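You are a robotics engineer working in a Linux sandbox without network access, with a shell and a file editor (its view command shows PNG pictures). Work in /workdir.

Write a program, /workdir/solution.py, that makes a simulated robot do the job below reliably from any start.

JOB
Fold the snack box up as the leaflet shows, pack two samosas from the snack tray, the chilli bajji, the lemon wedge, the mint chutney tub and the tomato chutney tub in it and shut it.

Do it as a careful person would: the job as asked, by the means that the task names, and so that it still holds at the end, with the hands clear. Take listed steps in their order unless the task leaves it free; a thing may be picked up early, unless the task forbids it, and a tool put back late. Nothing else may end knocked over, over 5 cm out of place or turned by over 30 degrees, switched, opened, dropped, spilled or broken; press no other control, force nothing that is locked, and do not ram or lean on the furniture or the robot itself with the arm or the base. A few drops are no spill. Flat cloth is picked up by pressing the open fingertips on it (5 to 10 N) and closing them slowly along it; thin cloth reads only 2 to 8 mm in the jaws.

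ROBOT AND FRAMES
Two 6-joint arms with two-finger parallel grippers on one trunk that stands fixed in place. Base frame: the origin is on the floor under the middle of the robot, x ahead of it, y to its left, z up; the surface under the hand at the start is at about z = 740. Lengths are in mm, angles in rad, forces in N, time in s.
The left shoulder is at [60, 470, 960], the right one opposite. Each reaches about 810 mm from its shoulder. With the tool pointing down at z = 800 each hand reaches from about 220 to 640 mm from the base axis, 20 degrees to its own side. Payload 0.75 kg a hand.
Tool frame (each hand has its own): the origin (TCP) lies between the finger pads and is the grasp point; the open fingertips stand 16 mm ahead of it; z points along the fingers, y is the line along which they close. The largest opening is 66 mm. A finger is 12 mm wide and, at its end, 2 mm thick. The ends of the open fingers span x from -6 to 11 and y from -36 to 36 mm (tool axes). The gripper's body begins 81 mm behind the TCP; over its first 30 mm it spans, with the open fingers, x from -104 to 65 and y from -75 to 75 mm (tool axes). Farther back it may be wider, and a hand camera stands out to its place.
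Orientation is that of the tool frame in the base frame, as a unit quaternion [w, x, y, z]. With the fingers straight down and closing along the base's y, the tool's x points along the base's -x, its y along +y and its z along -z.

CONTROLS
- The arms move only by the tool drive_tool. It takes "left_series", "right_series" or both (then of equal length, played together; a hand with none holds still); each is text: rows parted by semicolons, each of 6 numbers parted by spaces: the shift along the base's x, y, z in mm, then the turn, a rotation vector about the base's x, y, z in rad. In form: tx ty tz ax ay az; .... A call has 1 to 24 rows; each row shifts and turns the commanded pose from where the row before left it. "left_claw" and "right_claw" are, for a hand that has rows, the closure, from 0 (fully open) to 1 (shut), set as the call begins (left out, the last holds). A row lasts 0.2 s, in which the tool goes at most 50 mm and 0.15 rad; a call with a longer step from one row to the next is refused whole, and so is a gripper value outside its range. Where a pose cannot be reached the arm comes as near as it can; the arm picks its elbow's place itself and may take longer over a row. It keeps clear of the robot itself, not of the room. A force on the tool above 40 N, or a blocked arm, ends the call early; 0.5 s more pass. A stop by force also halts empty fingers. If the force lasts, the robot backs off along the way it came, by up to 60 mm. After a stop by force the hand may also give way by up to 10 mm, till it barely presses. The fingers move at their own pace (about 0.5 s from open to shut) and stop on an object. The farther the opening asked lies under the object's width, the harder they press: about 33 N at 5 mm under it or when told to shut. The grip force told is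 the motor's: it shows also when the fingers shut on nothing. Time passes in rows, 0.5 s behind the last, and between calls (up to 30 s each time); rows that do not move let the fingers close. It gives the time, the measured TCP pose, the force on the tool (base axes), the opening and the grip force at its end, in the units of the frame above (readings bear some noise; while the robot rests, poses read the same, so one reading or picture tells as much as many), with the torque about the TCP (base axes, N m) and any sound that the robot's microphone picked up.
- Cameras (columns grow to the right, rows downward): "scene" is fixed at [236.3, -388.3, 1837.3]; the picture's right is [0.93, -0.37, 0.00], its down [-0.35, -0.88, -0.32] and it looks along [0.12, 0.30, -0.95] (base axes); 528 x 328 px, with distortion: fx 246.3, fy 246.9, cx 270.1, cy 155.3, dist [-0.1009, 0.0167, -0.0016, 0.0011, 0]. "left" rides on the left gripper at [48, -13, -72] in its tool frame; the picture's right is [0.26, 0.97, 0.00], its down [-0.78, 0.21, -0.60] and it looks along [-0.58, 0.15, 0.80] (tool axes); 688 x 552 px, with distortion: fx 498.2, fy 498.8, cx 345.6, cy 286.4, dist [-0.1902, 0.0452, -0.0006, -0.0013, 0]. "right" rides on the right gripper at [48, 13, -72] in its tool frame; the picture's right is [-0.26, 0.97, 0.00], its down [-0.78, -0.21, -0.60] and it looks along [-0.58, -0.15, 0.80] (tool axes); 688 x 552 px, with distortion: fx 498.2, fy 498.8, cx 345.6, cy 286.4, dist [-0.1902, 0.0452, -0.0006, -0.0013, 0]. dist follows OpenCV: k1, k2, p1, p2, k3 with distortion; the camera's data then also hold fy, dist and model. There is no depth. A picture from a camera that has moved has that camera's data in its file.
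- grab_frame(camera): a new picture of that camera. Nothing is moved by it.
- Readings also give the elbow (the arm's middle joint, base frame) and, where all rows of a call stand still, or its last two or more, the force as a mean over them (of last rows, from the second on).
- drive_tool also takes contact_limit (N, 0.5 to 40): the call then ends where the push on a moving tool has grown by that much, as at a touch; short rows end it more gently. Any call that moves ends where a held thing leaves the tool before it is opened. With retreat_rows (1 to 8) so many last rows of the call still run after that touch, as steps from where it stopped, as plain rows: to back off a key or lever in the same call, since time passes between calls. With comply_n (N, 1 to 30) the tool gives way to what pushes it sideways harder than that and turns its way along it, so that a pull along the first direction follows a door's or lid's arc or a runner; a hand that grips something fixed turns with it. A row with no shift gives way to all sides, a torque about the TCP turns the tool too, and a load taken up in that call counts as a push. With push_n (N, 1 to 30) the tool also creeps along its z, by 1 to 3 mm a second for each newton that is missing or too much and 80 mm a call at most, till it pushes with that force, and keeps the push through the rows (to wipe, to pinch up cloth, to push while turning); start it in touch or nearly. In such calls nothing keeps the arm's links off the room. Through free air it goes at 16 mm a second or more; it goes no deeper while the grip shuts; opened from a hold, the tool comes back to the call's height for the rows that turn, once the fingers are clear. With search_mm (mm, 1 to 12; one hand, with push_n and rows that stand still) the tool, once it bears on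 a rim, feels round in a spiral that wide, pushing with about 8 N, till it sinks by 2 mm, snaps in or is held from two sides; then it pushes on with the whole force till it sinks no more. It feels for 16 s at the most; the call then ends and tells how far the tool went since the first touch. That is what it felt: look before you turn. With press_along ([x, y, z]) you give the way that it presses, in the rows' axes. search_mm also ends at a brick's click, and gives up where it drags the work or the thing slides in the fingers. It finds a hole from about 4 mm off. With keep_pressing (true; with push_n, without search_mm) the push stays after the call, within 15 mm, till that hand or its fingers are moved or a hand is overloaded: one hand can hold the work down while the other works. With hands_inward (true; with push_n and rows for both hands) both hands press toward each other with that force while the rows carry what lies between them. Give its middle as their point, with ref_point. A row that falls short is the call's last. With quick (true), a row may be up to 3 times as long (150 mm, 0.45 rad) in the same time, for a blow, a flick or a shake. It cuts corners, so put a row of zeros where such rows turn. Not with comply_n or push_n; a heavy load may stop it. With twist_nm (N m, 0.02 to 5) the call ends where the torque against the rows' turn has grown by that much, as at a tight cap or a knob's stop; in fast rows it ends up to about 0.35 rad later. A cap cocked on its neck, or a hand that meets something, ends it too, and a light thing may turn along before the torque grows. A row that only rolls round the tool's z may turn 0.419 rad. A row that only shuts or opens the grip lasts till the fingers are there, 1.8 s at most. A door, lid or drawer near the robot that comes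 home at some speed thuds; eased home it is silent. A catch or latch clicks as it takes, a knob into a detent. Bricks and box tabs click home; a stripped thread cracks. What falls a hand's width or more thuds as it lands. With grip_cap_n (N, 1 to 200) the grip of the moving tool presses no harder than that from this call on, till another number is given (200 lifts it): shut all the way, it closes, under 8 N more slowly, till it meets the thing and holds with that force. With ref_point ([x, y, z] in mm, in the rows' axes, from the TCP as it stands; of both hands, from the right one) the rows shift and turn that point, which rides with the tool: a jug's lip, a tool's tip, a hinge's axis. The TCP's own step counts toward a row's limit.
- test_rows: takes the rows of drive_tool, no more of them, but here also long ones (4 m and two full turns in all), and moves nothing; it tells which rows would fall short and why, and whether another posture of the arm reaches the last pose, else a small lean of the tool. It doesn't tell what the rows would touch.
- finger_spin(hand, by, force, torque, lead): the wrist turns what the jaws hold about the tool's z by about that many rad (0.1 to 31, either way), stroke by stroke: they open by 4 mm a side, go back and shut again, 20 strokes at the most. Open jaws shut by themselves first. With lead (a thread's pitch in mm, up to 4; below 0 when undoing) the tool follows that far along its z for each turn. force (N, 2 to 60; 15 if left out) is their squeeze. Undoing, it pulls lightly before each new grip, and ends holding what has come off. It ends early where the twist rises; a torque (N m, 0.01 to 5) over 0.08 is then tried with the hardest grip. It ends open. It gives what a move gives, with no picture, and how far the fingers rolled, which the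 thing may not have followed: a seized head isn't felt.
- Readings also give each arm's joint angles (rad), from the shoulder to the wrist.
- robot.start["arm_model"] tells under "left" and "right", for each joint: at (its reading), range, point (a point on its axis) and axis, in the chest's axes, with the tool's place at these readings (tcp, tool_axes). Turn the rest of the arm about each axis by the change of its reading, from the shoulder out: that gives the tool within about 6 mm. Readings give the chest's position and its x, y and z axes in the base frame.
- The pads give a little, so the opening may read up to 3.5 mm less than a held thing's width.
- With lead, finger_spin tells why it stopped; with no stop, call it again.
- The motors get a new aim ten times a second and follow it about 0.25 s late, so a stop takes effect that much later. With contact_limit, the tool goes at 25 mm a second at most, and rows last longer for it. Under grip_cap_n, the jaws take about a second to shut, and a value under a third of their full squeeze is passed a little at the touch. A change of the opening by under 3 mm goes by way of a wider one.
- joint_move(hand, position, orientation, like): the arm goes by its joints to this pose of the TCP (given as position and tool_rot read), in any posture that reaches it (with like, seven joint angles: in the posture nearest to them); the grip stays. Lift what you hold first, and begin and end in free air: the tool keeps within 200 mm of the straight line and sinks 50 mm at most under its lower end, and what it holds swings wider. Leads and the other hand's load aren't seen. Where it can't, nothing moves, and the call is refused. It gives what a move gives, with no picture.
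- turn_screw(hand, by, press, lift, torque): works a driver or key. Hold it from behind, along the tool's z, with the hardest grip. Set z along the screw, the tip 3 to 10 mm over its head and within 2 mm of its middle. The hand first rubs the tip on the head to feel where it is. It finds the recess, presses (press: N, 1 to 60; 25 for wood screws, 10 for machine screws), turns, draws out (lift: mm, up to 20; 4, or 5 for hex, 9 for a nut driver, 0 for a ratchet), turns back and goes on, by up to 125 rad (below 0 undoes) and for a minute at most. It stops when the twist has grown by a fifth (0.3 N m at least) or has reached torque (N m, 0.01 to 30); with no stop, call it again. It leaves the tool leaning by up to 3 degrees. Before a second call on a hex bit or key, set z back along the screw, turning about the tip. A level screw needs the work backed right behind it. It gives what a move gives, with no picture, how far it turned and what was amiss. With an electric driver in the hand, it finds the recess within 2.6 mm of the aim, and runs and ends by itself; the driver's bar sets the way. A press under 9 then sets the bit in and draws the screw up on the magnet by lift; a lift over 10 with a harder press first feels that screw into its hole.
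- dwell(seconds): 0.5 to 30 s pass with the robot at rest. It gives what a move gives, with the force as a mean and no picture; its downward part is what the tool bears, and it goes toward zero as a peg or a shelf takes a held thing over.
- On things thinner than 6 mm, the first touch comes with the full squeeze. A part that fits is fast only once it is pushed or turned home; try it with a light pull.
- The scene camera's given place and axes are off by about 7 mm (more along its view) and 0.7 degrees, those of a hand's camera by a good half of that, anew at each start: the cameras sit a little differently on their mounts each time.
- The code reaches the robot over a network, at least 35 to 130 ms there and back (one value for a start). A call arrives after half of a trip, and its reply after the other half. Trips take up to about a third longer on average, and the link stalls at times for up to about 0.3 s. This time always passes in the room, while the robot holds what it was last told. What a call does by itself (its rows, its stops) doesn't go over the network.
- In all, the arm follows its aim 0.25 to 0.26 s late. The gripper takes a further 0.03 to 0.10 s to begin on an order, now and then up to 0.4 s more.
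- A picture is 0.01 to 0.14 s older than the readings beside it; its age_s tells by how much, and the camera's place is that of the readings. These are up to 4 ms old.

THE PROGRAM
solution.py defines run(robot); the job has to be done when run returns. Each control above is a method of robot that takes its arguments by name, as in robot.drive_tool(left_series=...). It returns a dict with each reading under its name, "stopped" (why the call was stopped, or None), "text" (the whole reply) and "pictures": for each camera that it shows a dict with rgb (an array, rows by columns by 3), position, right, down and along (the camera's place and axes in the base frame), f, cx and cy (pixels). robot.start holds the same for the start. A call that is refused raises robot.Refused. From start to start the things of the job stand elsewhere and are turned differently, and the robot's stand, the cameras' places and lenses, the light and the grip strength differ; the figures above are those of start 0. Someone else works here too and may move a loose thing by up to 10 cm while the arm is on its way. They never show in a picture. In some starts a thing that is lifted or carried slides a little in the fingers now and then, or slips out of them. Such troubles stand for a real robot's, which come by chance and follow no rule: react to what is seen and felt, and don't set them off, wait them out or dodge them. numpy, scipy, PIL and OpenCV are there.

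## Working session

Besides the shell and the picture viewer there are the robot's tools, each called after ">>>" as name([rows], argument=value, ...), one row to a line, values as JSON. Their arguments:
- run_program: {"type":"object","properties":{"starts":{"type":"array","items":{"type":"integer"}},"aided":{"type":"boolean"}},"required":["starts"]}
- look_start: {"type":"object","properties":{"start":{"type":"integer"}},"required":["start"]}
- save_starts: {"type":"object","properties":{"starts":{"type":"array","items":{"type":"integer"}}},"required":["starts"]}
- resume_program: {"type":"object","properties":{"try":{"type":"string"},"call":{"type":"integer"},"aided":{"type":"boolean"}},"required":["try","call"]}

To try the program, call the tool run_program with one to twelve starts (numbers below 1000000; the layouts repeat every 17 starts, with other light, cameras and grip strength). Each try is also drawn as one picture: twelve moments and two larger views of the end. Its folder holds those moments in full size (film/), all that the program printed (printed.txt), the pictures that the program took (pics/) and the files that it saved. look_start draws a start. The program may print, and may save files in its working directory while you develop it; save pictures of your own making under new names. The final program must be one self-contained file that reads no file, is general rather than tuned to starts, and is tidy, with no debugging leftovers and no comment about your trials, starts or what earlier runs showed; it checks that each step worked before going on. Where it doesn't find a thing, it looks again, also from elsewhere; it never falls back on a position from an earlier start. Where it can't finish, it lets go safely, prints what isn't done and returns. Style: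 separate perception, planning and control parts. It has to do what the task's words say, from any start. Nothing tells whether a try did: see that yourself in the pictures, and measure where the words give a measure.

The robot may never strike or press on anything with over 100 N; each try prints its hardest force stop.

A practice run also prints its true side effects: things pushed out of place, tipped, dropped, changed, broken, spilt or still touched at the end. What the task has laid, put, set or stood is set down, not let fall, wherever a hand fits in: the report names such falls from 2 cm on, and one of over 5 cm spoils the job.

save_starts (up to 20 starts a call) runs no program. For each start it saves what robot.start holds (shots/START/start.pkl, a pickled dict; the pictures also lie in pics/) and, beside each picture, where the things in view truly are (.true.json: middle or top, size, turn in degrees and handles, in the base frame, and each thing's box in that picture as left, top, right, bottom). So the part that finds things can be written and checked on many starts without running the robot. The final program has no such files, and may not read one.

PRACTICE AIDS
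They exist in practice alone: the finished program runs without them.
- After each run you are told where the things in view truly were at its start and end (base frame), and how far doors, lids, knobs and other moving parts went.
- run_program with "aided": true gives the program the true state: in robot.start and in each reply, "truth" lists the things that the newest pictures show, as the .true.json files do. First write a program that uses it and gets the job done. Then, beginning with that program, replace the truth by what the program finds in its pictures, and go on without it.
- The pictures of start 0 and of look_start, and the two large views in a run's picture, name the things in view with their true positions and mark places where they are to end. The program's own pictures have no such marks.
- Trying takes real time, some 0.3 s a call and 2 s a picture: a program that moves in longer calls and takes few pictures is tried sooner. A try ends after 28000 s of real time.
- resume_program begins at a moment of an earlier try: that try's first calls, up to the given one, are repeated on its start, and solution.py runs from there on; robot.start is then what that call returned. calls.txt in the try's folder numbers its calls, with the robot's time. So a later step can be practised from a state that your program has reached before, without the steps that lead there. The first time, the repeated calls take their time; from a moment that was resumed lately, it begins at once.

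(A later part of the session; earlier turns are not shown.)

```bash
cd /workdir; cat src/e_folding.py
```

```text
# Lifting a chain of three panels by its free edge with one finger.  Each row has the angles of
# the three creases and the hand's lean (degrees), the finger's overlap with the edge, and its
# forces along and across the card.
ROLL = [(7, 0, 0, 35, 12, 0, 0), (17, 8, 7, 22, 10, 1, 4.5), (36, 8, 7, 14, 10, 1, 3.5),
        (60, 7, 6, 8, 11, 1, 3), (75, 7, 6, 6, 11, 0, 3), (90, 7, 6, 4, 10, 0, 3),
        (93, 20, 12, 0, 10, 0, 8), (93, 42, 11, 0, 10, 0, 6.5), (84, 50, 11, 0, 10, 3, 6),
        (85, 70, 11, 0, 10, 3, 6), (87, 90, 11, 0, 10, 2, 7), (87, 92, 22, 0, 10, 2, 10)]
UNROLL = [(87, 88, 20, 0, 10, 0, 3), (80, 65, 20, 0, 10, 0, 2), (60, 55, 20, 0, 10, 0, 0)]
RAISE = [(3, 0, 0, 35, 12, 0, 0), (17, 14, 3, 22, 12, 0.5, 2), (36, 12, 3, 16, 12, 0.5, 1.5),
         (60, 10, 2, 16, 14, 0, 1), (90, 9, 2, 25, 16, 0, 1), (93, 13, 3, 25, 16, 0, 2)]
LOWER = [(80, 5, 1, 0, 12, 0, 0), (62, 0, 0, 0, 12, 0, 0), (45, 0, 0, 0, 12, 0, 0)]

# Scooping up the blank's near edge: its tilt, how far under and below the edge the fingertip is,
# the hand's lean and slant, and the forces inward and upward.
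SCOOP = [(0, -7, -2.5, 19, 0, 0, 0), (0, 3.5, -1, 22, 0, 2, -1), (8, 6, 6, 29, 0, 2, 1),
         (20, 15, 8, 42, 5, 2, 2), (30, 25, 5, 45, 15, 2, 2), (36, 28, 3, 45, 15, 2, 2)]
# Setting it down with the near wall in the jaws: its tilt, the wall's slope, how far the blank
# has come toward the robot, and the force downward.
FORK = [(25, 25, 0, -0.8), (15, 35, 0, 1), (7, 50, 12, 2), (2, 62, 30, 3), (0, 70, 50, 3)]
PRISE_ANGLE = rad(35)
SIDE_PUSH = rad(150)
TWIST = rad(150)
WING_TWIST = rad(138)
PULL_ANGLE = rad(92)

# Turning the inner wall down with the jaws astride the front: the inner fingertip's place (x, z),
# the opening, the hand's tilt, and the forces along x and z.  CATCH does the same for an inner
# wall that has sprung back level.
TURN_DOWN = [(135, 75, 54, 0, 0, 0), (87, 73, 54, 0, -1, -1), (60, 60, 54, 0, 0, -3),
             (57, 50, 52, 0, 1, -6), (57, 38, 50, 0, 2, -12), (62, 27, 44, 0, 3, -10),
             (68, 19, 36, 6, 3, -8), (75, 15, 28, 10, 3, -6)]
CATCH = [(90, 63, 56, -35, 0, 0), (53, 62, 56, -35, -4, 0), (55, 47, 46, -20, -4, -2),
         (58, 32, 42, -4, -1, -6), (66, 19, 34, 6, 2, -7), (74, 15, 28, 10, 3, -6)]

# Getting a wing and the lid between the jaws as a wedge, and then flat: the fingertips' middle
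# (along the lid, in from the wing's crease, off the lid) and the hand's roll.
SQUEEZE = [(-338, -28, 7, 24), (-286, -28, 7, 24), (-286, -4, 8, 24), (-286, -2, 16, 24), (-286, 14, 16, 24),
           (-286, 23, 10, 3)]

# Swinging the lid over with a finger's back: the angles of the back wall and the lid, how far up
# the lid the finger is, the hand's lean, and the forces across and along the lid.
SWING = [(38, 0, 168, 65, 0, 0), (60, 3, 168, 58, 0.6, 0), (88, 8, 164, 50, 1, 0.5),
         (91, 20, 158, 45, 3, 1.5), (91, 40, 145, 35, 2.5, 2)]
SWING_ON = [(91, 55, 100, 22, 2.5, 1.5), (90, 62, 62, 16, 3.5, 2), (89, 65, 44, 16, 4, 2),
            (89, 66, 44, 40, 4, 0)]
# Bending the flap in behind the front wall: the angles of the lid and the flap, how far down the
# flap the finger is, the force on the flap and that on the lid.
TUCK = [(66, 52, 26, 0, 4), (68, 70, 26, 2, 3), (71, 92, 26, 3.5, 3), (74, 116, 25, 5, 3),
        (77, 119, 23, 5, 4), (80, 117, 20, 5, 6), (83, 108, 16, 5, 8)]
NEST = 58.0                     # the opening at which one finger is on the lid, the other behind it


def sweep(start, end, step):
    return np.linspace(start, end, int(abs(end - start) / rad(step)) + 2)


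def with_midpoints(rows):
    rows = np.array(rows, float)
    return np.insert(rows, range(1, len(rows)), (rows[1:] + rows[:-1]) / 2, 0)


class FoldPlanner(Planner):
    """The strokes that fold the box, as poses and the forces to exert at them."""

    # ---- the first wall, from a blank that lies flat ----------------------------------

    def fork(self):
        s = self.near()
        return Bite(side_wall(s), -45 * s, rad(20), rad(15) * s, -s)

    def tilted(self, tilt, bend=0.0, shift=0.0):
        """The blank's frames when it is lifted about its far crease."""
        s = self.near()
        hinge = turned_about(PANELS[side_wall(-s)].pivot, EX * s * tilt)
        return panel_frames(self.world.box() @ frame(p=(0, s * shift, 0)) @ hinge, {side_wall(s): bend})

    def prise_place(self):
        """Where along the box its near edge is lifted, so that both hands reach their places."""
        return np.clip(20 - self.near() * self.world.box()[1, 3], -30, 58)

    def prising(self, angle, beyond=0.0):
        """The pose in which a fingertip bears on the near edge of the tilted blank."""
        s, reach = self.near(), 2 * HALF + WALL + beyond
        R = rot(EX * s * 0.8 * angle) @ oriented(vec(0.2, -0.12 * s, -1), EY)
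        tip = vec(self.prise_place(), s * (reach * np.cos(angle) - HALF), 1 + reach * np.sin(angle))
        return self.world.box() @ placed(tip, R, self.fork().trailing_tip(OPEN))

    def prise_stroke(self, start, end):
        angles = sweep(start, end, 5)
        return ([self.prising(a) for a in angles],
                [self.box_way(*rot(EX * self.near() * a) @ [0, -9 * self.near(), 1]) for a in angles])

    def prise_hold(self):
        """The pose that holds the far wall down.  It leaves room for the motors' aims too, for
        the robot keeps these apart, and they lie beyond the hands that push."""
        s, raised = self.near(), box_cloud(self.tilted(rad(36)))
        way = [shifted(self.prising(rad(4)), self.box_way(0, -58 * s, 45)), self.prising(PRISE_ANGLE),
               self.scoop_stroke()[0][-1]]
        return self.press(HANDS[s < 0], [(self.prise_place() + ahead, -114 * s) for ahead in (15, 28, 40)],
                          np.vstack([raised[raised[:, 2] > TABLE_Z + 14], hands_cloud(way, OPEN)]))

    def scoop_stroke(self):
        bite, poses, forces = self.fork(), [], []
        for tilt, under, below, lean, slant, inward, upward in SCOOP:
            tip = apply(bite.crease(self.tilted(rad(tilt))), [0, bite.width - under, -CARD / 2 - below])
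            R = bite.crease(self.tilted(0.0))[:3, :3] @ bite.axes(rad(90 - lean), rad(slant) * self.near())
            poses.append(placed(tip, R, bite.trailing_tip(OPEN)))
            forces.append(self.box_way(0, -inward * self.near(), upward))
        return poses, forces

    def fork_stroke(self, opening=None):
        return ([self.fork().holding(self.tilted(rad(tilt), rad(slope - tilt), shift), opening)
                 for tilt, slope, shift, _ in FORK], [-row[3] * EZ for row in FORK])

    def after_fork(self):
        return self.world.box() @ frame(p=(0, self.near() * FORK[-1][2], 0))

    # ---- pushing a wall over ---------------------------------------------------------

    def push_stroke(self, bite, start, end, kept, clear=0.0):
        """Push a wall on with the trailing finger, the fingers about down."""
        poses, forces = [], []
        for angle in sweep(start, end, 8):
            frames = self.world.frames(**{bite.name: angle})
            lean, overlap, grab = (np.interp(angle, rad([20, 50, 85]), values) for values in
                                   (rad([12, 10, 4]), (7.5, 9, 13), (4, 3, 0)))
            poses.append(bite.pushing(frames, np.pi / 2 - angle - lean, overlap, clear))
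            forces.append(bite.crease(frames)[:3, :3]
                          @ [0, -grab, crease_moment(angle, kept) / (bite.width - 5)])
        return poses, forces

    def choose_push(self, name, deepest):
        """The hand and the bite that push a wall over from where it rests."""
        angle, card, fixtures = self.world.angle(name), box_cloud(self.world.frames()), self.fixtures()

        def room(choice):
            hand, bite = choice
            poses = self.push_stroke(bite, angle, deepest, angle)[0]
            return self.room(hand, [shifted(poses[0], 35 * EZ)] + poses[::4], OPEN, fixtures, card)

        return best(((slant ** 2, (hand, Bite(name, along, 0.0, slant, flip))) for hand, along, slant, flip
                     in product(HANDS, (45, -45), rad([0, 18, -18, 32, -32]), (1, -1))),
                    room, 20, "push a side up")

    # ---- twisting small flaps --------------------------------------------------------

    def twist_stroke(self, bite, start, end):
        return [bite.pinching(self.world.frames(**{bite.name: a})) for a in sweep(start, end, 15)]

    def _pinches(self, hand, name):
        """Ways to pinch an ear, a wing or the lid's flap, with their costs."""
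        panel = PANELS[name]
        for flip in (1, -1):
            if "ear" in name:
                crease = crease_frame(self.world.frames(), name)
                upward, outward = np.sign(crease[2, 0]), rot_z(bearing_of(hand, crease[:3, 3]))
                for sway in rad([0, 4, 8]):
                    yield 4 * sway, Bite(name, 6 * upward, 0.0, -np.pi / 2 * upward, flip, 33,
                                         rot(-sway * outward[:, 1]))
            elif "wing" in name:
                for slant in rad([55, 65, 75, 85]):
                    yield (slant - rad(55)) / 2, Bite(name, (-296 - panel.pivot[0]) * panel.axis[0], 0.0,
                                                slant * panel.axis[0], flip, 31)
            else:
                for along, slant in product((0, 40, -40), rad([0, 20, -20, 40, -40, 55, -55])):
                    yield abs(along) / 200 + abs(slant) / 2, Bite(name, along, 0.0, slant, flip, 17)

    def choose_twist(self, hand, name, deepest):
        avoid = np.vstack([self.fixtures(), self.other_arm(hand)])

        def room(bite):
            poses = self.twist_stroke(bite, self.world.angle(name), deepest)
            return self.room(hand, [drawn_back(poses[0], 35)] + poses, 0, avoid)

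        return best(self._pinches(hand, name), room, 25, "turn the " + name.strip("+-"))

    def squeeze_stroke(self, name, flip):
        lid, panel = self.world.frames()["lid"], PANELS[name]
        return [lid @ placed(panel.pivot * EY + vec(x, 0, z) - inward * panel.out,
                             oriented(EX, flip * (EZ + np.tan(rad(roll)) * panel.out)))
                for x, inward, z, roll in SQUEEZE]

    # ---- the front and the back ------------------------------------------------------

    def edge_stroke(self, bite, rows):
        poses, forces = [], []
        for *angles, lean, overlap, grab, force in with_midpoints(rows):
            frames = self.world.frames(**dict(zip(lineage(bite.name)[::-1], rad(angles))))
            poses.append(bite.pushing(frames, rad(90 - sum(angles) - lean), overlap))
            forces.append(bite.crease(frames)[:3, :3] @ [0, -grab, force])
        return poses, forces

    def before_edge(self, bite, rows, outward, upward):
        """The stroke's first pose, but short of the edge."""
        return shifted(self.edge_stroke(bite, rows[:2])[0][0],
                       self.box_way(*PANELS[bite.name].out) * outward + upward * EZ)

    def edge_room(self, hand, bite, rows, avoid):
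        way = [self.before_edge(bite, rows, 16, 2)] + self.edge_stroke(bite, rows)[0][::2]
        return min(self.room(hand, way[:2], OPEN, avoid), self.room(hand, way, OPEN))

    def edge_bites(self, name):
        """Ways to get a finger under the blank's front or back end, with their costs."""
        alongs = (0,) if name == "inner" else (20, -20, 50, -50)
        return [(slant ** 2 + abs(along) / 200, Bite(name, along, 0.0, slant, flip))
                for along, slant, flip in product(alongs, rad([0, 15, -15]), (1, -1))]

    def choose_edge(self, hand, name, rows):
        fixtures = self.fixtures()
        return best(self.edge_bites(name), lambda bite: self.edge_room(hand, bite, rows, fixtures), 20,
                    "get under the blank's end")

    def pull_stroke(self, bite, start, end):
        """Turn the back wall by the lid's flap, pulling so that the lid's own crease stays straight.
        Near the top the flap is bent back a little, which keeps the hand in reach."""
        lid = self.world.angle("lid")
        stances = [self.world.frames(back=back, flap=-np.clip(back + lid - rad(68), 0, rad(35)))
                   for back in sweep(start, end, 8)]
        return [bite.pinching(f) for f in stances], [f["lid"][:3, :3] @ [-6, 0, 1.5] for f in stances]

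    def choose_pull(self, hand):
        def room(bite):
            poses = self.pull_stroke(bite, self.world.angle("back"), PULL_ANGLE)[0]
            return self.room(hand, [drawn_back(poses[0], 45)] + poses, 10, self.fixtures())

        return best(self._pinches(hand, "flap"), room, 20, "pull the back wall up")

    def either_way_round(self, hand, poses_for, what):
        """Of the hand's two ways round, 1 and -1, the one with more room for some poses."""
        other = self.other_arm(hand)
        return best([(0, 1), (0, -1)], lambda flip: self.room(hand, poses_for(flip), 30, other), 40, what)

    def astride(self, flip, x, z, opening, tilt=0.0):
        """The pose with the jaws astride the front wall and the inner fingertip at (x, z)."""
        R = rot_y(-rad(tilt)) @ oriented(-EZ, flip * EX)
        return self.world.box() @ placed(vec(x, 0, z), R, TIP - [0, flip * opening / 2, 0])

    def on_front_wall(self, flip, z):
        return self.world.box() @ placed(vec(89, 0, z), oriented(-EZ, flip * EY))

    # ---- the lid ---------------------------------------------------------------------

    def lid_frames(self, back, lid, flap=52):
        return self.world.frames(back=rad(back), lid=rad(lid), flap=rad(flap))

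    def behind_lid(self, flip, back, lid, up, lean, clear=0.0, opening=OPEN):
        point = apply(self.lid_frames(back, lid)["lid"], [-HALF - WALL - up, 0, -1 - clear])
        R = self.world.box()[:3, :3] @ rot_y(-rad(lean)) @ oriented(-EZ, flip * EX)
        return placed(point, R, TIP + [0, flip * (opening / 2 + 1), 0])

    def swing_stroke(self, flip, rows):
        return ([self.behind_lid(flip, *row[:4]) for row in rows],
                [self.lid_frames(*row[:2])["lid"][:3, :3] @ [row[5], 0, row[4]] for row in rows])

    def nested(self, flip, lid):
        return self.behind_lid(flip, 90, lid, 44, 73 - lid / 2, opening=NEST)

    def lid_cloud(self, back, lid):
        frames = self.lid_frames(back, lid, np.degrees(self.world.angle("flap")))
        return box_cloud({name: T for name, T in frames.items() if "lid" in lineage(name)})

    def before_flap(self, flip, lid, flap, down, clear=0.0):
        point = apply(self.lid_frames(90, lid, flap)["flap"], PANELS["flap"].pivot * EX - [down, 0, 2 + clear])
        return placed(point, self.world.box()[:3, :3] @ rot_y(rad(45)) @ oriented(-EZ, flip * EX))

    def on_lid(self, flip, x, z):
        return self.world.box() @ placed(vec(x, 0, z), rot_y(rad(30)) @ oriented(-EZ, flip * EX))

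    # ---- where to work ---------------------------------------------------------------

    def footprint(self, zone=NOTHING):
        """Points on the table under the box as it is folded, and in a zone, in the box's frame."""
        return np.vstack([box_cloud(panel_frames(np.eye(4), self.world.angles())), zone]) * [1, 1, 0]

    def _work_place(self, xs, ys, ideal, room, zone=NOTHING):
        """A place for the box, and the points on the table that it needs free to get and be there.

        With the box supposed at a place, room(points) tells how well the hands can work on it.
        Tubs count against a place only as a cost, for they can be set aside.
        """
        here, tubs = self.world.box(), [thing for thing in self.things if thing.kind is TUB]
        fixed, loose = self.fixtures(tubs), np.vstack([NOTHING] + [tub.cloud()[::3] for tub in tubs])
        card, needed = (cKDTree(self.footprint(extra)[:, :2]) for extra in (NOTHING, zone))

        def gap(place, points):
            return min(tree.query(apply(inverse(T), points)[:, :2])[0].min(initial=99)
                       for tree, T in ((needed, place), (card, blend(here, place, 0.5))))

        def room_at(place):
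            least = gap(place, fixed) - 4
            with self.world.supposing(place):
                return least if least <= 0 else min(least, room(fixed))

        places = [(0.25 + np.hypot(x - ideal[0], y - ideal[1]) / 150 + abs(turn), on_table(x, y, np.pi / 2 + turn))
                  for x, y, turn in product(xs, ys, rad([0, 6, -6]))]
        if (xs[0] - 6 < here[0, 3] < xs[-1] + 8 and ys[0] - 6 < here[1, 3] < ys[-1] + 6
                and abs(yaw_of(here) - rad(90)) < rad(9)):
            places.append((0.0, here))
        place = best([(cost + 0.5 * (gap(T, loose) < (3 if T is here else 10)), T) for cost, T in places],
                     room_at, 9, "make room for the work")
        return place, np.vstack([apply(place, self.footprint(zone))] + [
            apply(blend(here, place, u), self.footprint()) for u in (0.3, 0.65)])

    def askew(self):
        """How far the box has to be turned for its front to point to the left."""
        return wrap(np.pi / 2 - yaw_of(self.world.box()))

    def turning_place(self):
        """The next place for a blank that is being turned round, and the points that it sweeps."""
        here = self.world.box()
        if abs(self.askew()) < rad(25):
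            return here, apply(here, self.footprint())
        middle = (here @ BLANK_MIDDLE)[:2, 3]
        fixed = self.fixtures([thing for thing in self.things if thing.kind is TUB])[:, :2]
        pivots = np.mgrid[290:441:10, -180:181:15].reshape(2, -1).T
        pivot = best(((np.linalg.norm(pivot - middle) / 200, pivot) for pivot in pivots),
                     lambda pivot: closest(fixed, [pivot]) - BLANK_RADIUS + 10, 25, "turn the blank round")
        turn = self.askew() / np.ceil(abs(self.askew()) / rad(55)) * (np.linalg.norm(pivot - middle) < 25)
        swept = [apply(on_table(*pivot, yaw_of(here) + angle) @ inverse(BLANK_MIDDLE), self.footprint())
                 for angle in sweep(0, self.askew(), 10)]
        return on_table(*pivot, yaw_of(here) + turn) @ inverse(BLANK_MIDDLE), np.vstack(swept)

    def drag_way(self, hand, place):
        """The poses of a hand that slides the flat blank to a place, along with the other hand."""
        start, end = self.world.box() @ BLANK_MIDDLE, place @ BLANK_MIDDLE
        midway = blend(start, end, 0.5)
        ahead, outward = max(0, 355 - midway[0, 3]) * midway[0, :2], -SIDE[hand] * midway[1, :2] * [145, 95]
        spots = [BLANK_MIDDLE[:2, 3] + np.clip(ahead + share * outward, (-170, -90), (170, 90)) for share in (1, 0.8)]
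        T = self.press(hand, spots, move=end @ inverse(start))
        return [blend(start, end, u) @ inverse(start) @ T for u in np.linspace(0, 1, 5)]

    def blank_place(self):
        def room(_):
            least = min(self.room("right", poses, 40) for poses in (
                [self.prising(0), self.prising(PRISE_ANGLE)], self.scoop_stroke()[0][1::2], self.fork_stroke()[0][::2]))
            with suppress(Trouble):
                return least if least <= 0 or self.prise_hold() is not None else 0
            return 0

        return self._work_place((422, 430, 440), range(-90, 71, 10), (430, 20), room,
                                self.footprint() + [0, FORK[-1][2], 0])

    def _twist_room(self, hand, name, deepest=TWIST):
        strokes = (self.twist_stroke(bite, 0, deepest) for _, bite in self._pinches(hand, name))
        return max(self.room(hand, [drawn_back(poses[0], 35)] + poses[::2], 0) for poses in strokes)

    def front_ears_place(self):
        return self._work_place((350, 365, 380, 395), range(-70, 81, 10), self.world.box()[:2, 3],
                                lambda _: min(self._twist_room("left", "front ear" + s) for s in "+-"))

    def front_wall_place(self):
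        def room(fixed):
            return max(self.edge_room("left", bite, ROLL, fixed) for _, bite in self.edge_bites("inner")) - 3

        return self._work_place((350, 365, 380, 395), range(-90, 81, 10), self.world.box()[:2, 3], room)

    def back_place(self):
        behind = np.mgrid[-425:-360:10, -10:51:10, :1].reshape(3, -1).T

        def room(_):
            ear = self._twist_room("right", "back ear-")
            with self.world.supposing(back=rad(39), lid=rad(2)):
                return min(ear, *(self._twist_room("right", "wing" + s, WING_TWIST) - 5 for s in "+-"))

        return self._work_place((365, 380, 390), range(-10, 41, 10), (378, 20), room, behind)
```

```bash
cd /workdir; cat src/d_planning.py; cat src/c_control.py
```

```text
# ======================================================================================
# Planning
# ======================================================================================

TAPER = rad(5.6)                # the fingers' inner faces recede from the tips by this angle


def _panel_cloud(outline):
    rim = [np.linspace(a, b, int(np.linalg.norm(b - a) / 7) + 2)[:-1]
           for a, b in zip(outline, np.roll(outline, -1, 0))]
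    low, high = outline.min(0), outline.max(0)
    grid = np.mgrid[low[0] + 7:high[0]:14, low[1] + 7:high[1]:14].reshape(2, -1).T
    flat = np.vstack(rim + [grid[inside_polygon(grid, outline)]])
    return np.c_[flat, np.full(len(flat), CARD / 2)]


PANEL_CLOUDS = {name: _panel_cloud(panel.outline) for name, panel in PANELS.items()}


def box_cloud(frames):
    return np.vstack([apply(T, PANEL_CLOUDS[name]) for name, T in frames.items()])


def tray_cloud(T):
    rim = _panel_cloud(block((-0.5, 0.5), (-0.5, 0.5), [0])[[0, 1, 3, 2], :2] * TRAY[:2])[:, :2]
    rim = rim[(abs(rim) > TRAY[:2] / 2 - 1).any(1)]
    return apply(T, np.c_[rim, np.full(len(rim), TRAY[2])])


def leaflet_cloud(T):
    x, y = np.meshgrid(np.linspace(0, LEAFLET[0], 15), np.linspace(-0.5, 0.5, 15) * LEAFLET[1])
    z = LEAFLET[2] * (1 - abs(2 * x / LEAFLET[0] - 1))
    return apply(T, np.stack([x, y, z], -1).reshape(-1, 3))


def hand_cloud(T, opening):
    jaw = [piece + [0, opening / 2, 0] for piece in (FINGER, CARRIAGE)]
    pieces = jaw + [piece * [1, -1, 1] for piece in jaw] + PALM
    return apply(T, np.vstack([(piece[:, None] + piece[None])[np.triu_indices(len(piece))] / 2
                               for piece in pieces]))


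def hands_cloud(poses, opening):
    return np.vstack([hand_cloud(T, opening) for T in poses])


def leaning(heading, lean=0.0, roll=0.0):
    """Tool axes with the fingers leaning from straight down toward a heading."""
    return rot_z(heading) @ rot_y(np.pi - lean) @ rot_z(roll)


def placed(point, R, own=TIP):
    """The pose that puts a point of the tool at a point in the room."""
    return frame(R, point - R @ own)


def drawn_back(T, distance):
    return shifted(T, -distance * T[:3, 2])


def crease_frame(frames, name, along=0.0):
    """A frame on a panel's crease: x along it, y out along the panel, z the way it folds."""
    panel = PANELS[name]
    return frames[name] @ frame(np.array([panel.axis, panel.out, EZ]).T,
                                panel.pivot + panel.axis * along)


def width_of(name, along):
    """How far a panel reaches from a point on its crease."""
    panel = PANELS[name]
    out = np.arange(0.1, 200, 0.2)
    line = panel.pivot + panel.axis * along + out[:, None] * panel.out
    return out[inside_polygon(line[:, :2], panel.outline)].max()


def kept_angle(deepest):
    """The angle that a crease springs back to after a fold this deep was held a while."""
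    return max(0.0, min(deepest - rad(17), 0.63 * deepest - rad(5)))


def crease_moment(angle, kept):
    """The moment, in N mm, that a long crease takes on the way up from where it rests."""
    most = np.interp(angle, rad([17, 36, 60, 90]), [520, 380, 240, 170])
    return most * np.clip((angle - kept) / (rad(17) + 0.55 * kept), 0, 1)


class Bite:
    """A way to have a flap between the jaws.

    The leading finger's tip bears on the flap near its crease and the trailing finger on its
    free edge, so that turning the hand bends the crease without pushing the box away.
    """

    def __init__(self, name, along, lead, slant, flip, gap=8.0, sway=np.eye(3)):
        self.name, self.along, self.lead, self.slant, self.flip = name, along, lead, slant, flip
        self.sway = sway                # a small lean of the hand that a pinch at the tips allows
        self.width, self.gap = width_of(name, along), gap
        self.opening = ((self.width - gap) * np.sin(lead - TAPER) + CARD * np.cos(lead))

    def crease(self, frames):
        return crease_frame(frames, self.name, self.along)

    def axes(self, lead, slant=None):
        across = vec(0, -np.sin(lead), np.cos(lead))
        return (rot(across * (self.slant if slant is None else slant))
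                @ oriented(-vec(0, np.cos(lead), np.sin(lead)), across * self.flip))

    def trailing_tip(self, opening):
        return TIP - [0, self.flip * opening / 2, 0]

    def holding(self, frames, opening=None, clear=0.0):
        """The pose with the flap in the jaws; if they are wider, the trailing finger stays."""
        R = self.axes(self.lead)
        tip = vec(0, self.gap, CARD / 2) - self.flip * R[:, 1] * (self.opening + clear)
        return self.crease(frames) @ placed(tip, R, self.trailing_tip(opening or self.opening))

    def pinching(self, frames):
        """The pose with the flap between the shut jaws."""
        crease = self.crease(frames)
        return placed(apply(crease, [0, self.gap, 0]), self.sway @ crease[:3, :3] @ self.axes(0.0))

    def pushing(self, frames, lead, overlap, clear=0.0):
        """The pose in which the open jaws' trailing finger bears on the flap from outside."""
        slope = max(0.0, lead - TAPER)
        R = self.axes(lead)
        tip = vec(0, self.width - overlap * np.cos(slope), -CARD / 2 - overlap * np.sin(slope))
        return self.crease(frames) @ placed(tip - self.flip * R[:, 1] * clear, R,
                                            self.trailing_tip(OPEN))


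def closest(cloud, points):
    return cKDTree(cloud).query(points)[0].min(initial=np.inf)


def best(choices, room, enough, what):
    """Of (cost, choice) pairs, the choice that has most room, up to enough, for its cost."""
    top, chosen = 0.0, None
    for cost, choice in sorted(choices, key=lambda pair: pair[0]):
        if enough / (1 + cost) <= top:
            break
        score = min(room(choice), enough) / (1 + cost)
        if score > top:
            top, chosen = score, choice
            note = score * (1 + cost), cost  # trace
    if chosen is None:
        raise Trouble("found no way to " + what)
    trace("best", what, "room %.0f cost %.2f" % note)
    return chosen


class Planner:
    """Judges poses and finds ways between them."""

    def __init__(self, rig):
        self.rig, self.world = rig, rig.world
        self.leaflet = self.tray = None
        self.things = []                            # the food and the tubs

    def fixtures(self, but=()):
        """Points on all that stands on the table besides the box."""
        clouds = [thing.cloud() for thing in self.things if thing not in but]
        clouds += [] if self.leaflet is None else [leaflet_cloud(self.leaflet)]
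        clouds += [] if self.tray is None else [tray_cloud(self.tray)]
        return np.vstack([NOTHING] + clouds)

    def standing_card(self, above=10.0):
        card = box_cloud(self.world.frames())
        return card[card[:, 2] > TABLE_Z + above]

    def other_arm(self, hand):
        arm = self.rig.arms[OTHER[hand]]
        _, joints, _ = arm_chain(arm.hand, arm.goal)
        forearm = np.linspace(joints[2], joints[3], 8)[:, None] + 35 * np.vstack([np.eye(3), -np.eye(3)])
        return np.vstack([hand_cloud(arm.target(), arm.opening), forearm.reshape(-1, 3)])

    def everything(self, hand, but=()):
        return np.vstack([box_cloud(self.world.frames()), self.fixtures(but), self.other_arm(hand)])

    def box_way(self, *values):
        """A vector given in the box's axes."""
        return self.world.box()[:3, :3] @ values

    def room(self, hand, poses, opening, avoid=NOTHING, touch=NOTHING):
        """The least room, in mm, along these poses: to the joints' limits and to things.

        The whole hand has to keep off the points in avoid, all but the fingers off those in touch.
        """
        least, before = 60.0, None
        for T in poses:
            q = self.world.readings_for(hand, T)
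            if q is None or (before is not None and abs(q - before).max() > 1.6):
                return -100.0
            before = q
            least = min(least, 120 * np.minimum(q - Q_LOW, Q_HIGH - q).min(),
                        2 * body_clearance(forward(hand, q), opening),
                        apply(T, np.vstack(PALM))[:, 2].min() - TABLE_Z)
            if least < -10:
                break
            least = min(least, *hand_distances(T, opening, avoid), 2 * hand_distances(T, opening, touch)[1])
        return least

    # ---- ways through free air -------------------------------------------------------

    def _raised(self, hand, T, height):
        inward = unit((shoulder(hand) - T[:3, 3]) * [1, 1, 0])
        for share in (0, 0.4, 0.8, 1.3):
            q = self.world.readings_for(hand, shifted(T, height * (EZ + share * inward)))
            if q is not None and (q > Q_LOW).all() and (q < Q_HIGH).all():
                return q
        return None

    def _exits(self, hand, T):
        """Ways out from a pose, back along the fingers and up: their lengths and stations."""
        yield 0, []
        for back, height in ((0, 50), (0, 110), (70, 0), (0, 180), (70, 130), (0, 260)):
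            stations = [self._raised(hand, drawn_back(T, back), h) for h in sorted({0, height})
                        if h or back]
            if all(q is not None for q in stations):
                yield back + height, stations

    def route(self, arm, T, opening):
        """Joint stations that take the hand to a pose through free air."""
        hand, points = arm.hand, self.everything(arm.hand)
        end = self.world.readings_for(hand, T)
        if end is None:
            raise Trouble("a pose is out of the %s arm's reach" % hand)

        def clearance(q):
            pose = self.world.tool(hand, q)
            return min(min(*hand_distances(pose, w, points),
                           apply(pose, hand_corners(w))[:, 2].min() - TABLE_Z,
                           3 * body_clearance(forward(hand, q), w)) for w in {arm.opening, opening})

        def spare(stations, to_beat):
            path = np.vstack([np.linspace(a, b, int(abs(b - a).max() / 0.06) + 2)[1:]
                              for a, b in zip([arm.goal] + stations, stations)])
            off = [abs(path - q).max(1) * 60 + gap - 2 for q, gap in ends]
            least = np.inf
            for q, a, b in zip(path, *off):
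                least = min(least, clearance(q) - min(20, a, b))
                if least < to_beat:
                    break
            return least

        ends = [(q, clearance(q)) for q in (arm.goal, end)]
        top = (-np.inf, None)
        for (_, out), (_, back) in sorted(product(self._exits(hand, arm.target()), self._exits(hand, T)),
                                          key=lambda pair: pair[0][0] + pair[1][0]):
            stations = out + back[::-1] + [end]
            top = max(top, (spare(stations, top[0]), stations), key=lambda pair: pair[0])
            if top[0] >= 0:
                break
        if top[0] < -14:
            raise Trouble("found no free way for the %s hand" % hand)
        return top[1]

    # ---- looking and holding ---------------------------------------------------------

    def view(self, hand, point, bearing, height):
        """A pose, fingers about down, from which the camera sees a point toward a bearing."""
        mount, points = self.world.mount(hand), self.everything(hand)

        def choices():
            for turn, lean, higher in product(rad([0, 15, -15, 30, -30, 50, -50]),
                                              rad([0, 15, -15, 30]), (0, 60)):
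                R = leaning(bearing + turn + SIDE[hand] * 0.26, lean)
                sight = R @ mount[:3, :3] @ unit([0, -0.15, 1])
                eye = point + sight * (height + higher) / sight[2]
                yield abs(turn) + abs(lean) + higher / 100, placed(eye, R, mount[:3, 3])

        return best(choices(), lambda T: self.room(hand, [T], OPEN, points) - 10, 15, "look at the work")

    def press(self, hand, spots, avoid=NOTHING, move=np.eye(4), height=CARD):
        """A pose with the shut fingers on one of some spots of the card, which may then move."""
        avoid = np.vstack([avoid, self.fixtures(), self.standing_card(height + 7), self.other_arm(hand)])

        def choices():
            for rank, spot in enumerate(spots):
                point = apply(self.world.box(), np.r_[spot, height + 1])
                for turn, lean, roll in product(rad([0, 25, -25, 45, -45]), rad([15, 23, 31, 39]),
                                                rad(range(-135, 181, 45))):
                    yield (0.13 * rank + 0.45 * lean + 0.045 * abs(roll) + 0.02 * abs(turn),
                           placed(point, leaning(bearing_of(hand, point) + turn, lean, roll)))

        return best(choices(), lambda T: self.room(hand, [T, move @ T], 0, avoid) - 4, 20,
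                    "hold the box down")

    def wall_pinch(self, hand, places, depth, avoid=NOTHING, move=np.eye(4)):
        """Poses that pinch the near wall at one of some places: as it stands, and held upright."""
        sign, frames = self.near(), self.world.frames()
        stances = [self.world.frames(**{side_wall(sign): angle})
                   for angle in (max(self.world.angle(side_wall(sign)), rad(83)), rad(92))]
        card, fixed = box_cloud(frames), np.vstack([self.fixtures(), self.other_arm(hand)])
        walls = box_cloud({name: T for name, T in frames.items() if name not in ("floor", side_wall(sign))})
        walls = walls[walls[:, 2] > TABLE_Z + 12]

        def choices():
            for (rank, x), slant, flip in product(enumerate(places), rad(range(-40, 41, 10)), (1, -1)):
                bite = Bite(side_wall(sign), x * sign, 0.0, slant, flip, depth)
                yield 0.12 * rank + 0.4 * slant ** 2, [bite.pinching(frames) for frames in stances]

        def room(poses):
            first, held = poses
            way_in = [drawn_back(first, 45), first]
            return min(self.room(hand, way_in, 20, fixed, card),
                       2.5 * min(min(hand_distances(T, 20, walls)) for T in way_in),
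                       self.room(hand, [held, drawn_back(held, 45), move @ held], 10, np.vstack([fixed, avoid])))

        return best(choices(), room, 26, "take hold of the box")

    def near(self):
        """The sign of the box's side that faces the robot."""
        return 1 if self.world.box()[1, 0] > 0 else -1


# ======================================================================================
# Control
# ======================================================================================

STIFFNESS = vec(76, 265, 227, 33, 60, 10.4)          # of the joints, N m per rad
SAG = rad([0, 0.168, 0.205, 0.8, 0.765, 0])         # per N m of the arm's weight
PLAY = rad([0.29, 0.093, 0.4, 0.1, 0.05, 0.2])      # how far a joint trails its aim by friction
PLAY_UNDER_LOAD = rad([0, 0.092, 0, 0, 0, 0])       # and how that grows, per N m
ROW_TIME, MOST_ROWS = 0.2, 24


def joint_loads(hand, q, push):
    """Torques on the joints from the arm's weight, and from exerting push at the fingertips."""
    T, points, axes = arm_chain(hand, q)
    top, elbow, wrist = points[1:4]
    masses = [(0.79, top + (elbow - top) * 0.62, 2), (0.32, elbow + (wrist - elbow) * 0.35, 3),
              (0.41, elbow + (wrist - elbow) * 0.83, 4), (0.715, wrist + T[:3, 2] * 99, 6)]
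    weight = np.zeros(6)
    for mass, centre, joints in masses:
        weight[:joints] -= 9.81e-3 * mass * np.cross(axes, centre - points)[:joints, 2]
    return weight, -(np.cross(apply(T, TIP) - points, push) * axes).sum(1) / 1000


def aim_for(hand, q, push, trend=0.0):
    """The pose that the motors must aim at for the joints to be at q with this push."""
    weight, load = joint_loads(hand, q, push)
    play = PLAY + PLAY_UNDER_LOAD * abs(weight + load)
    return forward(hand, q - SAG * weight - load / STIFFNESS + trend * play)


class Arm:
    """Leads one soft arm along true poses, making up for its joints' sag, friction and errors."""

    def __init__(self, rig, hand):
        self.rig, self.world, self.hand = rig, rig.world, hand
        self.read(rig.robot.start)
        self.start_afresh()

    def start_afresh(self):
        self.goal = self.q.copy()                   # where the joints should be
        self.aim = forward(self.hand, self.q)       # what the motors were last told
        self.push = np.zeros(3)                     # force that the fingertips should exert
        self.trend = np.zeros(6)                    # the way each joint last went
        self.trust = 0                              # how often the aim has been checked

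    def take_up(self, q, push):
        """Give the motors a known aim; tells whether that went through without another stop."""
        self.row(q, push)
        x, y, z, w = Rotation.from_matrix(self.aim[:3, :3]).as_quat()
        try:
            reply = self.rig.robot.joint_move(hand=self.hand, position=self.aim[:3, 3].tolist(),
                                              orientation=[w, x, y, z], like=np.insert(q, 2, 0).tolist())
        except self.rig.robot.Refused:
            self.start_afresh()
            return True
        self.rig.note(reply)
        return not reply["stopped"]

    def read(self, reply):
        hand = self.hand
        w, x, y, z = reply[hand + "_tool_rot"]
        angles = np.delete(np.array(reply[hand + "_joint angles"], float), 2)
        T = frame(Rotation.from_quat([x, y, z, w]).as_matrix(), reply[hand + "_position"])
        q = joints_for(hand, T)
        self.q = angles if q is None or abs(q - angles).max() > 0.2 else q
        self.opening = float(reply[hand + "_gripper_width"])
        self.squeeze = float(reply[hand + "_grip_force"])

    def pose(self):
        return self.world.tool(self.hand, self.q)

    def target(self):
        return self.world.tool(self.hand, self.goal)

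    def tip(self):
        return apply(self.pose(), TIP)

    def lag(self):
        """How far the fingertips are from where they should be."""
        return apply(self.target(), TIP) - self.tip()

    def exerted(self):
        """The force that the fingertips exert, reckoned from how far the joints trail."""
        J = np.array([joint_loads(self.hand, self.q, e)[1] / STIFFNESS for e in np.eye(3)]).T
        return self.push + np.linalg.lstsq(J, self.q - self.goal, rcond=None)[0]

    def through(self, stations, speed=200, push=None, claw=None):
        """A move through joint readings; push is a force, or one for each station."""
        pushes = np.broadcast_to(np.zeros(3) if push is None else push, (len(stations), 3))
        states, cost = [np.r_[self.goal, self.push]], [0.0]
        T = forward(self.hand, self.goal)
        for state in np.c_[np.array(stations), pushes]:
            first = states[-1]
            for u in np.linspace(0, 1, int(abs(state - first)[:6].max() / 0.03) + 2)[1:]:
                states.append(first + (state - first) * u)
                change = states[-1] - states[-2]
                before, T = T, forward(self.hand, states[-1][:6])
                shift, turn = step_between(before, T)
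                cost.append(cost[-1] + 1e-6 + max(
                    np.linalg.norm(shift) / (speed * ROW_TIME),
                    np.linalg.norm(turn) / min(0.12, 0.03 + speed * 0.0008),
                    abs(change[:6]).max() / 0.16, np.linalg.norm(change[6:]) / 3.0))
        return Move(self, np.array(states), np.array(cost), claw, speed > 45)

    def along(self, poses, speed=50, push=None, claw=None):
        """A move through true poses in straight lines."""
        stations, pushes = [], []
        wanted = np.broadcast_to(np.zeros(3) if push is None else push, (len(poses), 3))
        before, first = self.target(), self.push
        for T, last in zip(poses, wanted):
            shift, turn = step_between(before, T)
            count = int(max(np.linalg.norm(shift) / 12, np.linalg.norm(turn) / 0.08)) + 1
            for u in np.linspace(0, 1, count + 1)[1:]:
                stations.append(self.world.readings_for(self.hand, blend(before, T, u)))
                pushes.append(first + (last - first) * u)
            before, first = T, last
        if any(q is None for q in stations):
            raise Trouble("a pose is out of the %s arm's reach" % self.hand)
        return self.through(stations, speed, np.array(pushes), claw)

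    def row(self, q, push):
        """The row that brings the joints to q with this push."""
        weight, load = joint_loads(self.hand, q, push)
        before = joint_loads(self.hand, self.goal, self.push)[1]
        play = PLAY + PLAY_UNDER_LOAD * abs(weight + load)
        change = q - self.goal - (load - before) / STIFFNESS
        self.trend = np.clip(self.trend + change / (0.1 * play), -1, 1)
        aim = aim_for(self.hand, q, push, self.trend)
        row = np.concatenate(step_between(self.aim, aim))
        self.aim, self.goal, self.push = aim, q, push
        return " ".join("%.5f" % v for v in row)

    def follow(self, poses, speed=50, push=None, claw=None, **options):
        return self.rig.play(self.along(poses, speed, push, claw), **options)

    def grip(self, opening, **options):
        return self.rig.play(self.through([self.goal], push=self.push, claw=opening), **options)

    def learn(self):
        """In free air, whatever keeps the tool off its goal is an error in the aim on record."""
        gain = max(1 / (1 + self.trust), 0.4)
        shift, turn = step_between(forward(self.hand, self.goal), forward(self.hand, self.q))
        self.aim = frame(rot(gain * turn) @ self.aim[:3, :3], self.aim[:3, 3] + gain * shift)
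        self.goal = self.goal + gain * (self.q - self.goal)
        self.trust += 1

    def settle(self, T, within=1.0, tries=3):
        """Bring the tool to a pose in free air."""
        for _ in range(tries):
            self.learn()
            if np.linalg.norm(self.tip() - apply(T, TIP)) < within:
                break
            self.follow([T], 40)

    def look(self):
        picture = self.rig.robot.grab_frame(camera=self.hand)["pictures"][self.hand]
        q = joints_for(self.hand, given_camera_pose(picture) @ inverse(nominal_mount(self.hand)))
        return View(self.hand, picture, self.q if q is None else q, self.opening)


class Move:
    """Joint goals and pushes of one arm, with the number of rows that each may be reached in."""

    def __init__(self, arm, states, cost, claw, brisk):
        self.arm, self.states, self.cost, self.claw, self.brisk = arm, states, cost, claw, brisk

    def row(self, share):
        state = np.array([np.interp(share * self.cost[-1], self.cost, c) for c in self.states.T])
        return self.arm.row(state[:6], state[6:])

    def rest(self):
        """The states that are left of the move from where the arm stands."""
        return self.states[abs(self.states[:, :6] - self.arm.q).max(1).argmin():]


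class Rig:
    """Both arms."""

    def __init__(self, robot, world):
        self.robot, self.world = robot, world
        self.arms = {hand: Arm(self, hand) for hand in HANDS}
        self.clicks = 0                 # how many have been heard

    def note(self, reply):
        for arm in self.arms.values():
            arm.read(reply)
        self.clicks += sum(line.count("click") for line in reply["text"].split("\n") if "heard" in line)

    def wait(self, seconds):
        self.note(self.robot.dwell(seconds=seconds))

    def recover(self, pushes):
        """After a stop the motors of both arms aim at wherever these then were.  The arms that
        were moving stay where they are, with these pushes; the other one goes on as before."""
        wanted = [(arm, arm.goal, arm.push) for arm in self.arms.values() if arm not in pushes]
        wanted += [(arm, arm.q, push) for arm, push in pushes.items()]
        for seconds in (0.5, 1, 2, 3, 4, 4):
            if all(arm.take_up(q, push) for arm, q, push in wanted):
                return
            self.wait(seconds)
        for arm in self.arms.values():
            arm.start_afresh()

    def play(self, *moves, slips=3, **options):
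        """Play moves together; brisk ones begin and end softly.

        They go on after so many stops for something that slips out of the jaws.
        """
        count = int(np.ceil(max(move.cost[-1] for move in moves)))
        marks = np.arange(1.0, count + 1)
        if count > 1 and any(move.brisk for move in moves):
            marks = np.r_[0.35, marks[:-1], count - vec(0.45, 0.15, 0)]
        for move in moves:
            if move.claw is not None:
                options[move.arm.hand + "_claw"] = float(np.clip(1 - move.claw / OPEN, 0, 1))
        for chunk in np.array_split(marks / count, -(-len(marks) // MOST_ROWS)):
            series = {move.arm.hand + "_series": ";".join(move.row(share) for share in chunk)
                      for move in moves}
            reply = self.robot.drive_tool(**series, **options)
            self.note(reply)
            if reply["stopped"] or "short by" in reply["text"]:
                rests = {move: move.rest() for move in moves}
                goes_on = "left the tool" in reply["text"] and slips > 0
                self.recover({move.arm: rest[0, 6:] * goes_on for move, rest in rests.items()})
                if goes_on:
                    return self.play(*(move.arm.through(rest[:, :6], 45, rest[:, 6:], move.claw)
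                                       for move, rest in rests.items()), slips=slips - 1, **options)
                raise Trouble("an arm was held up (%s)" % (reply["stopped"] or "out of reach"))
```

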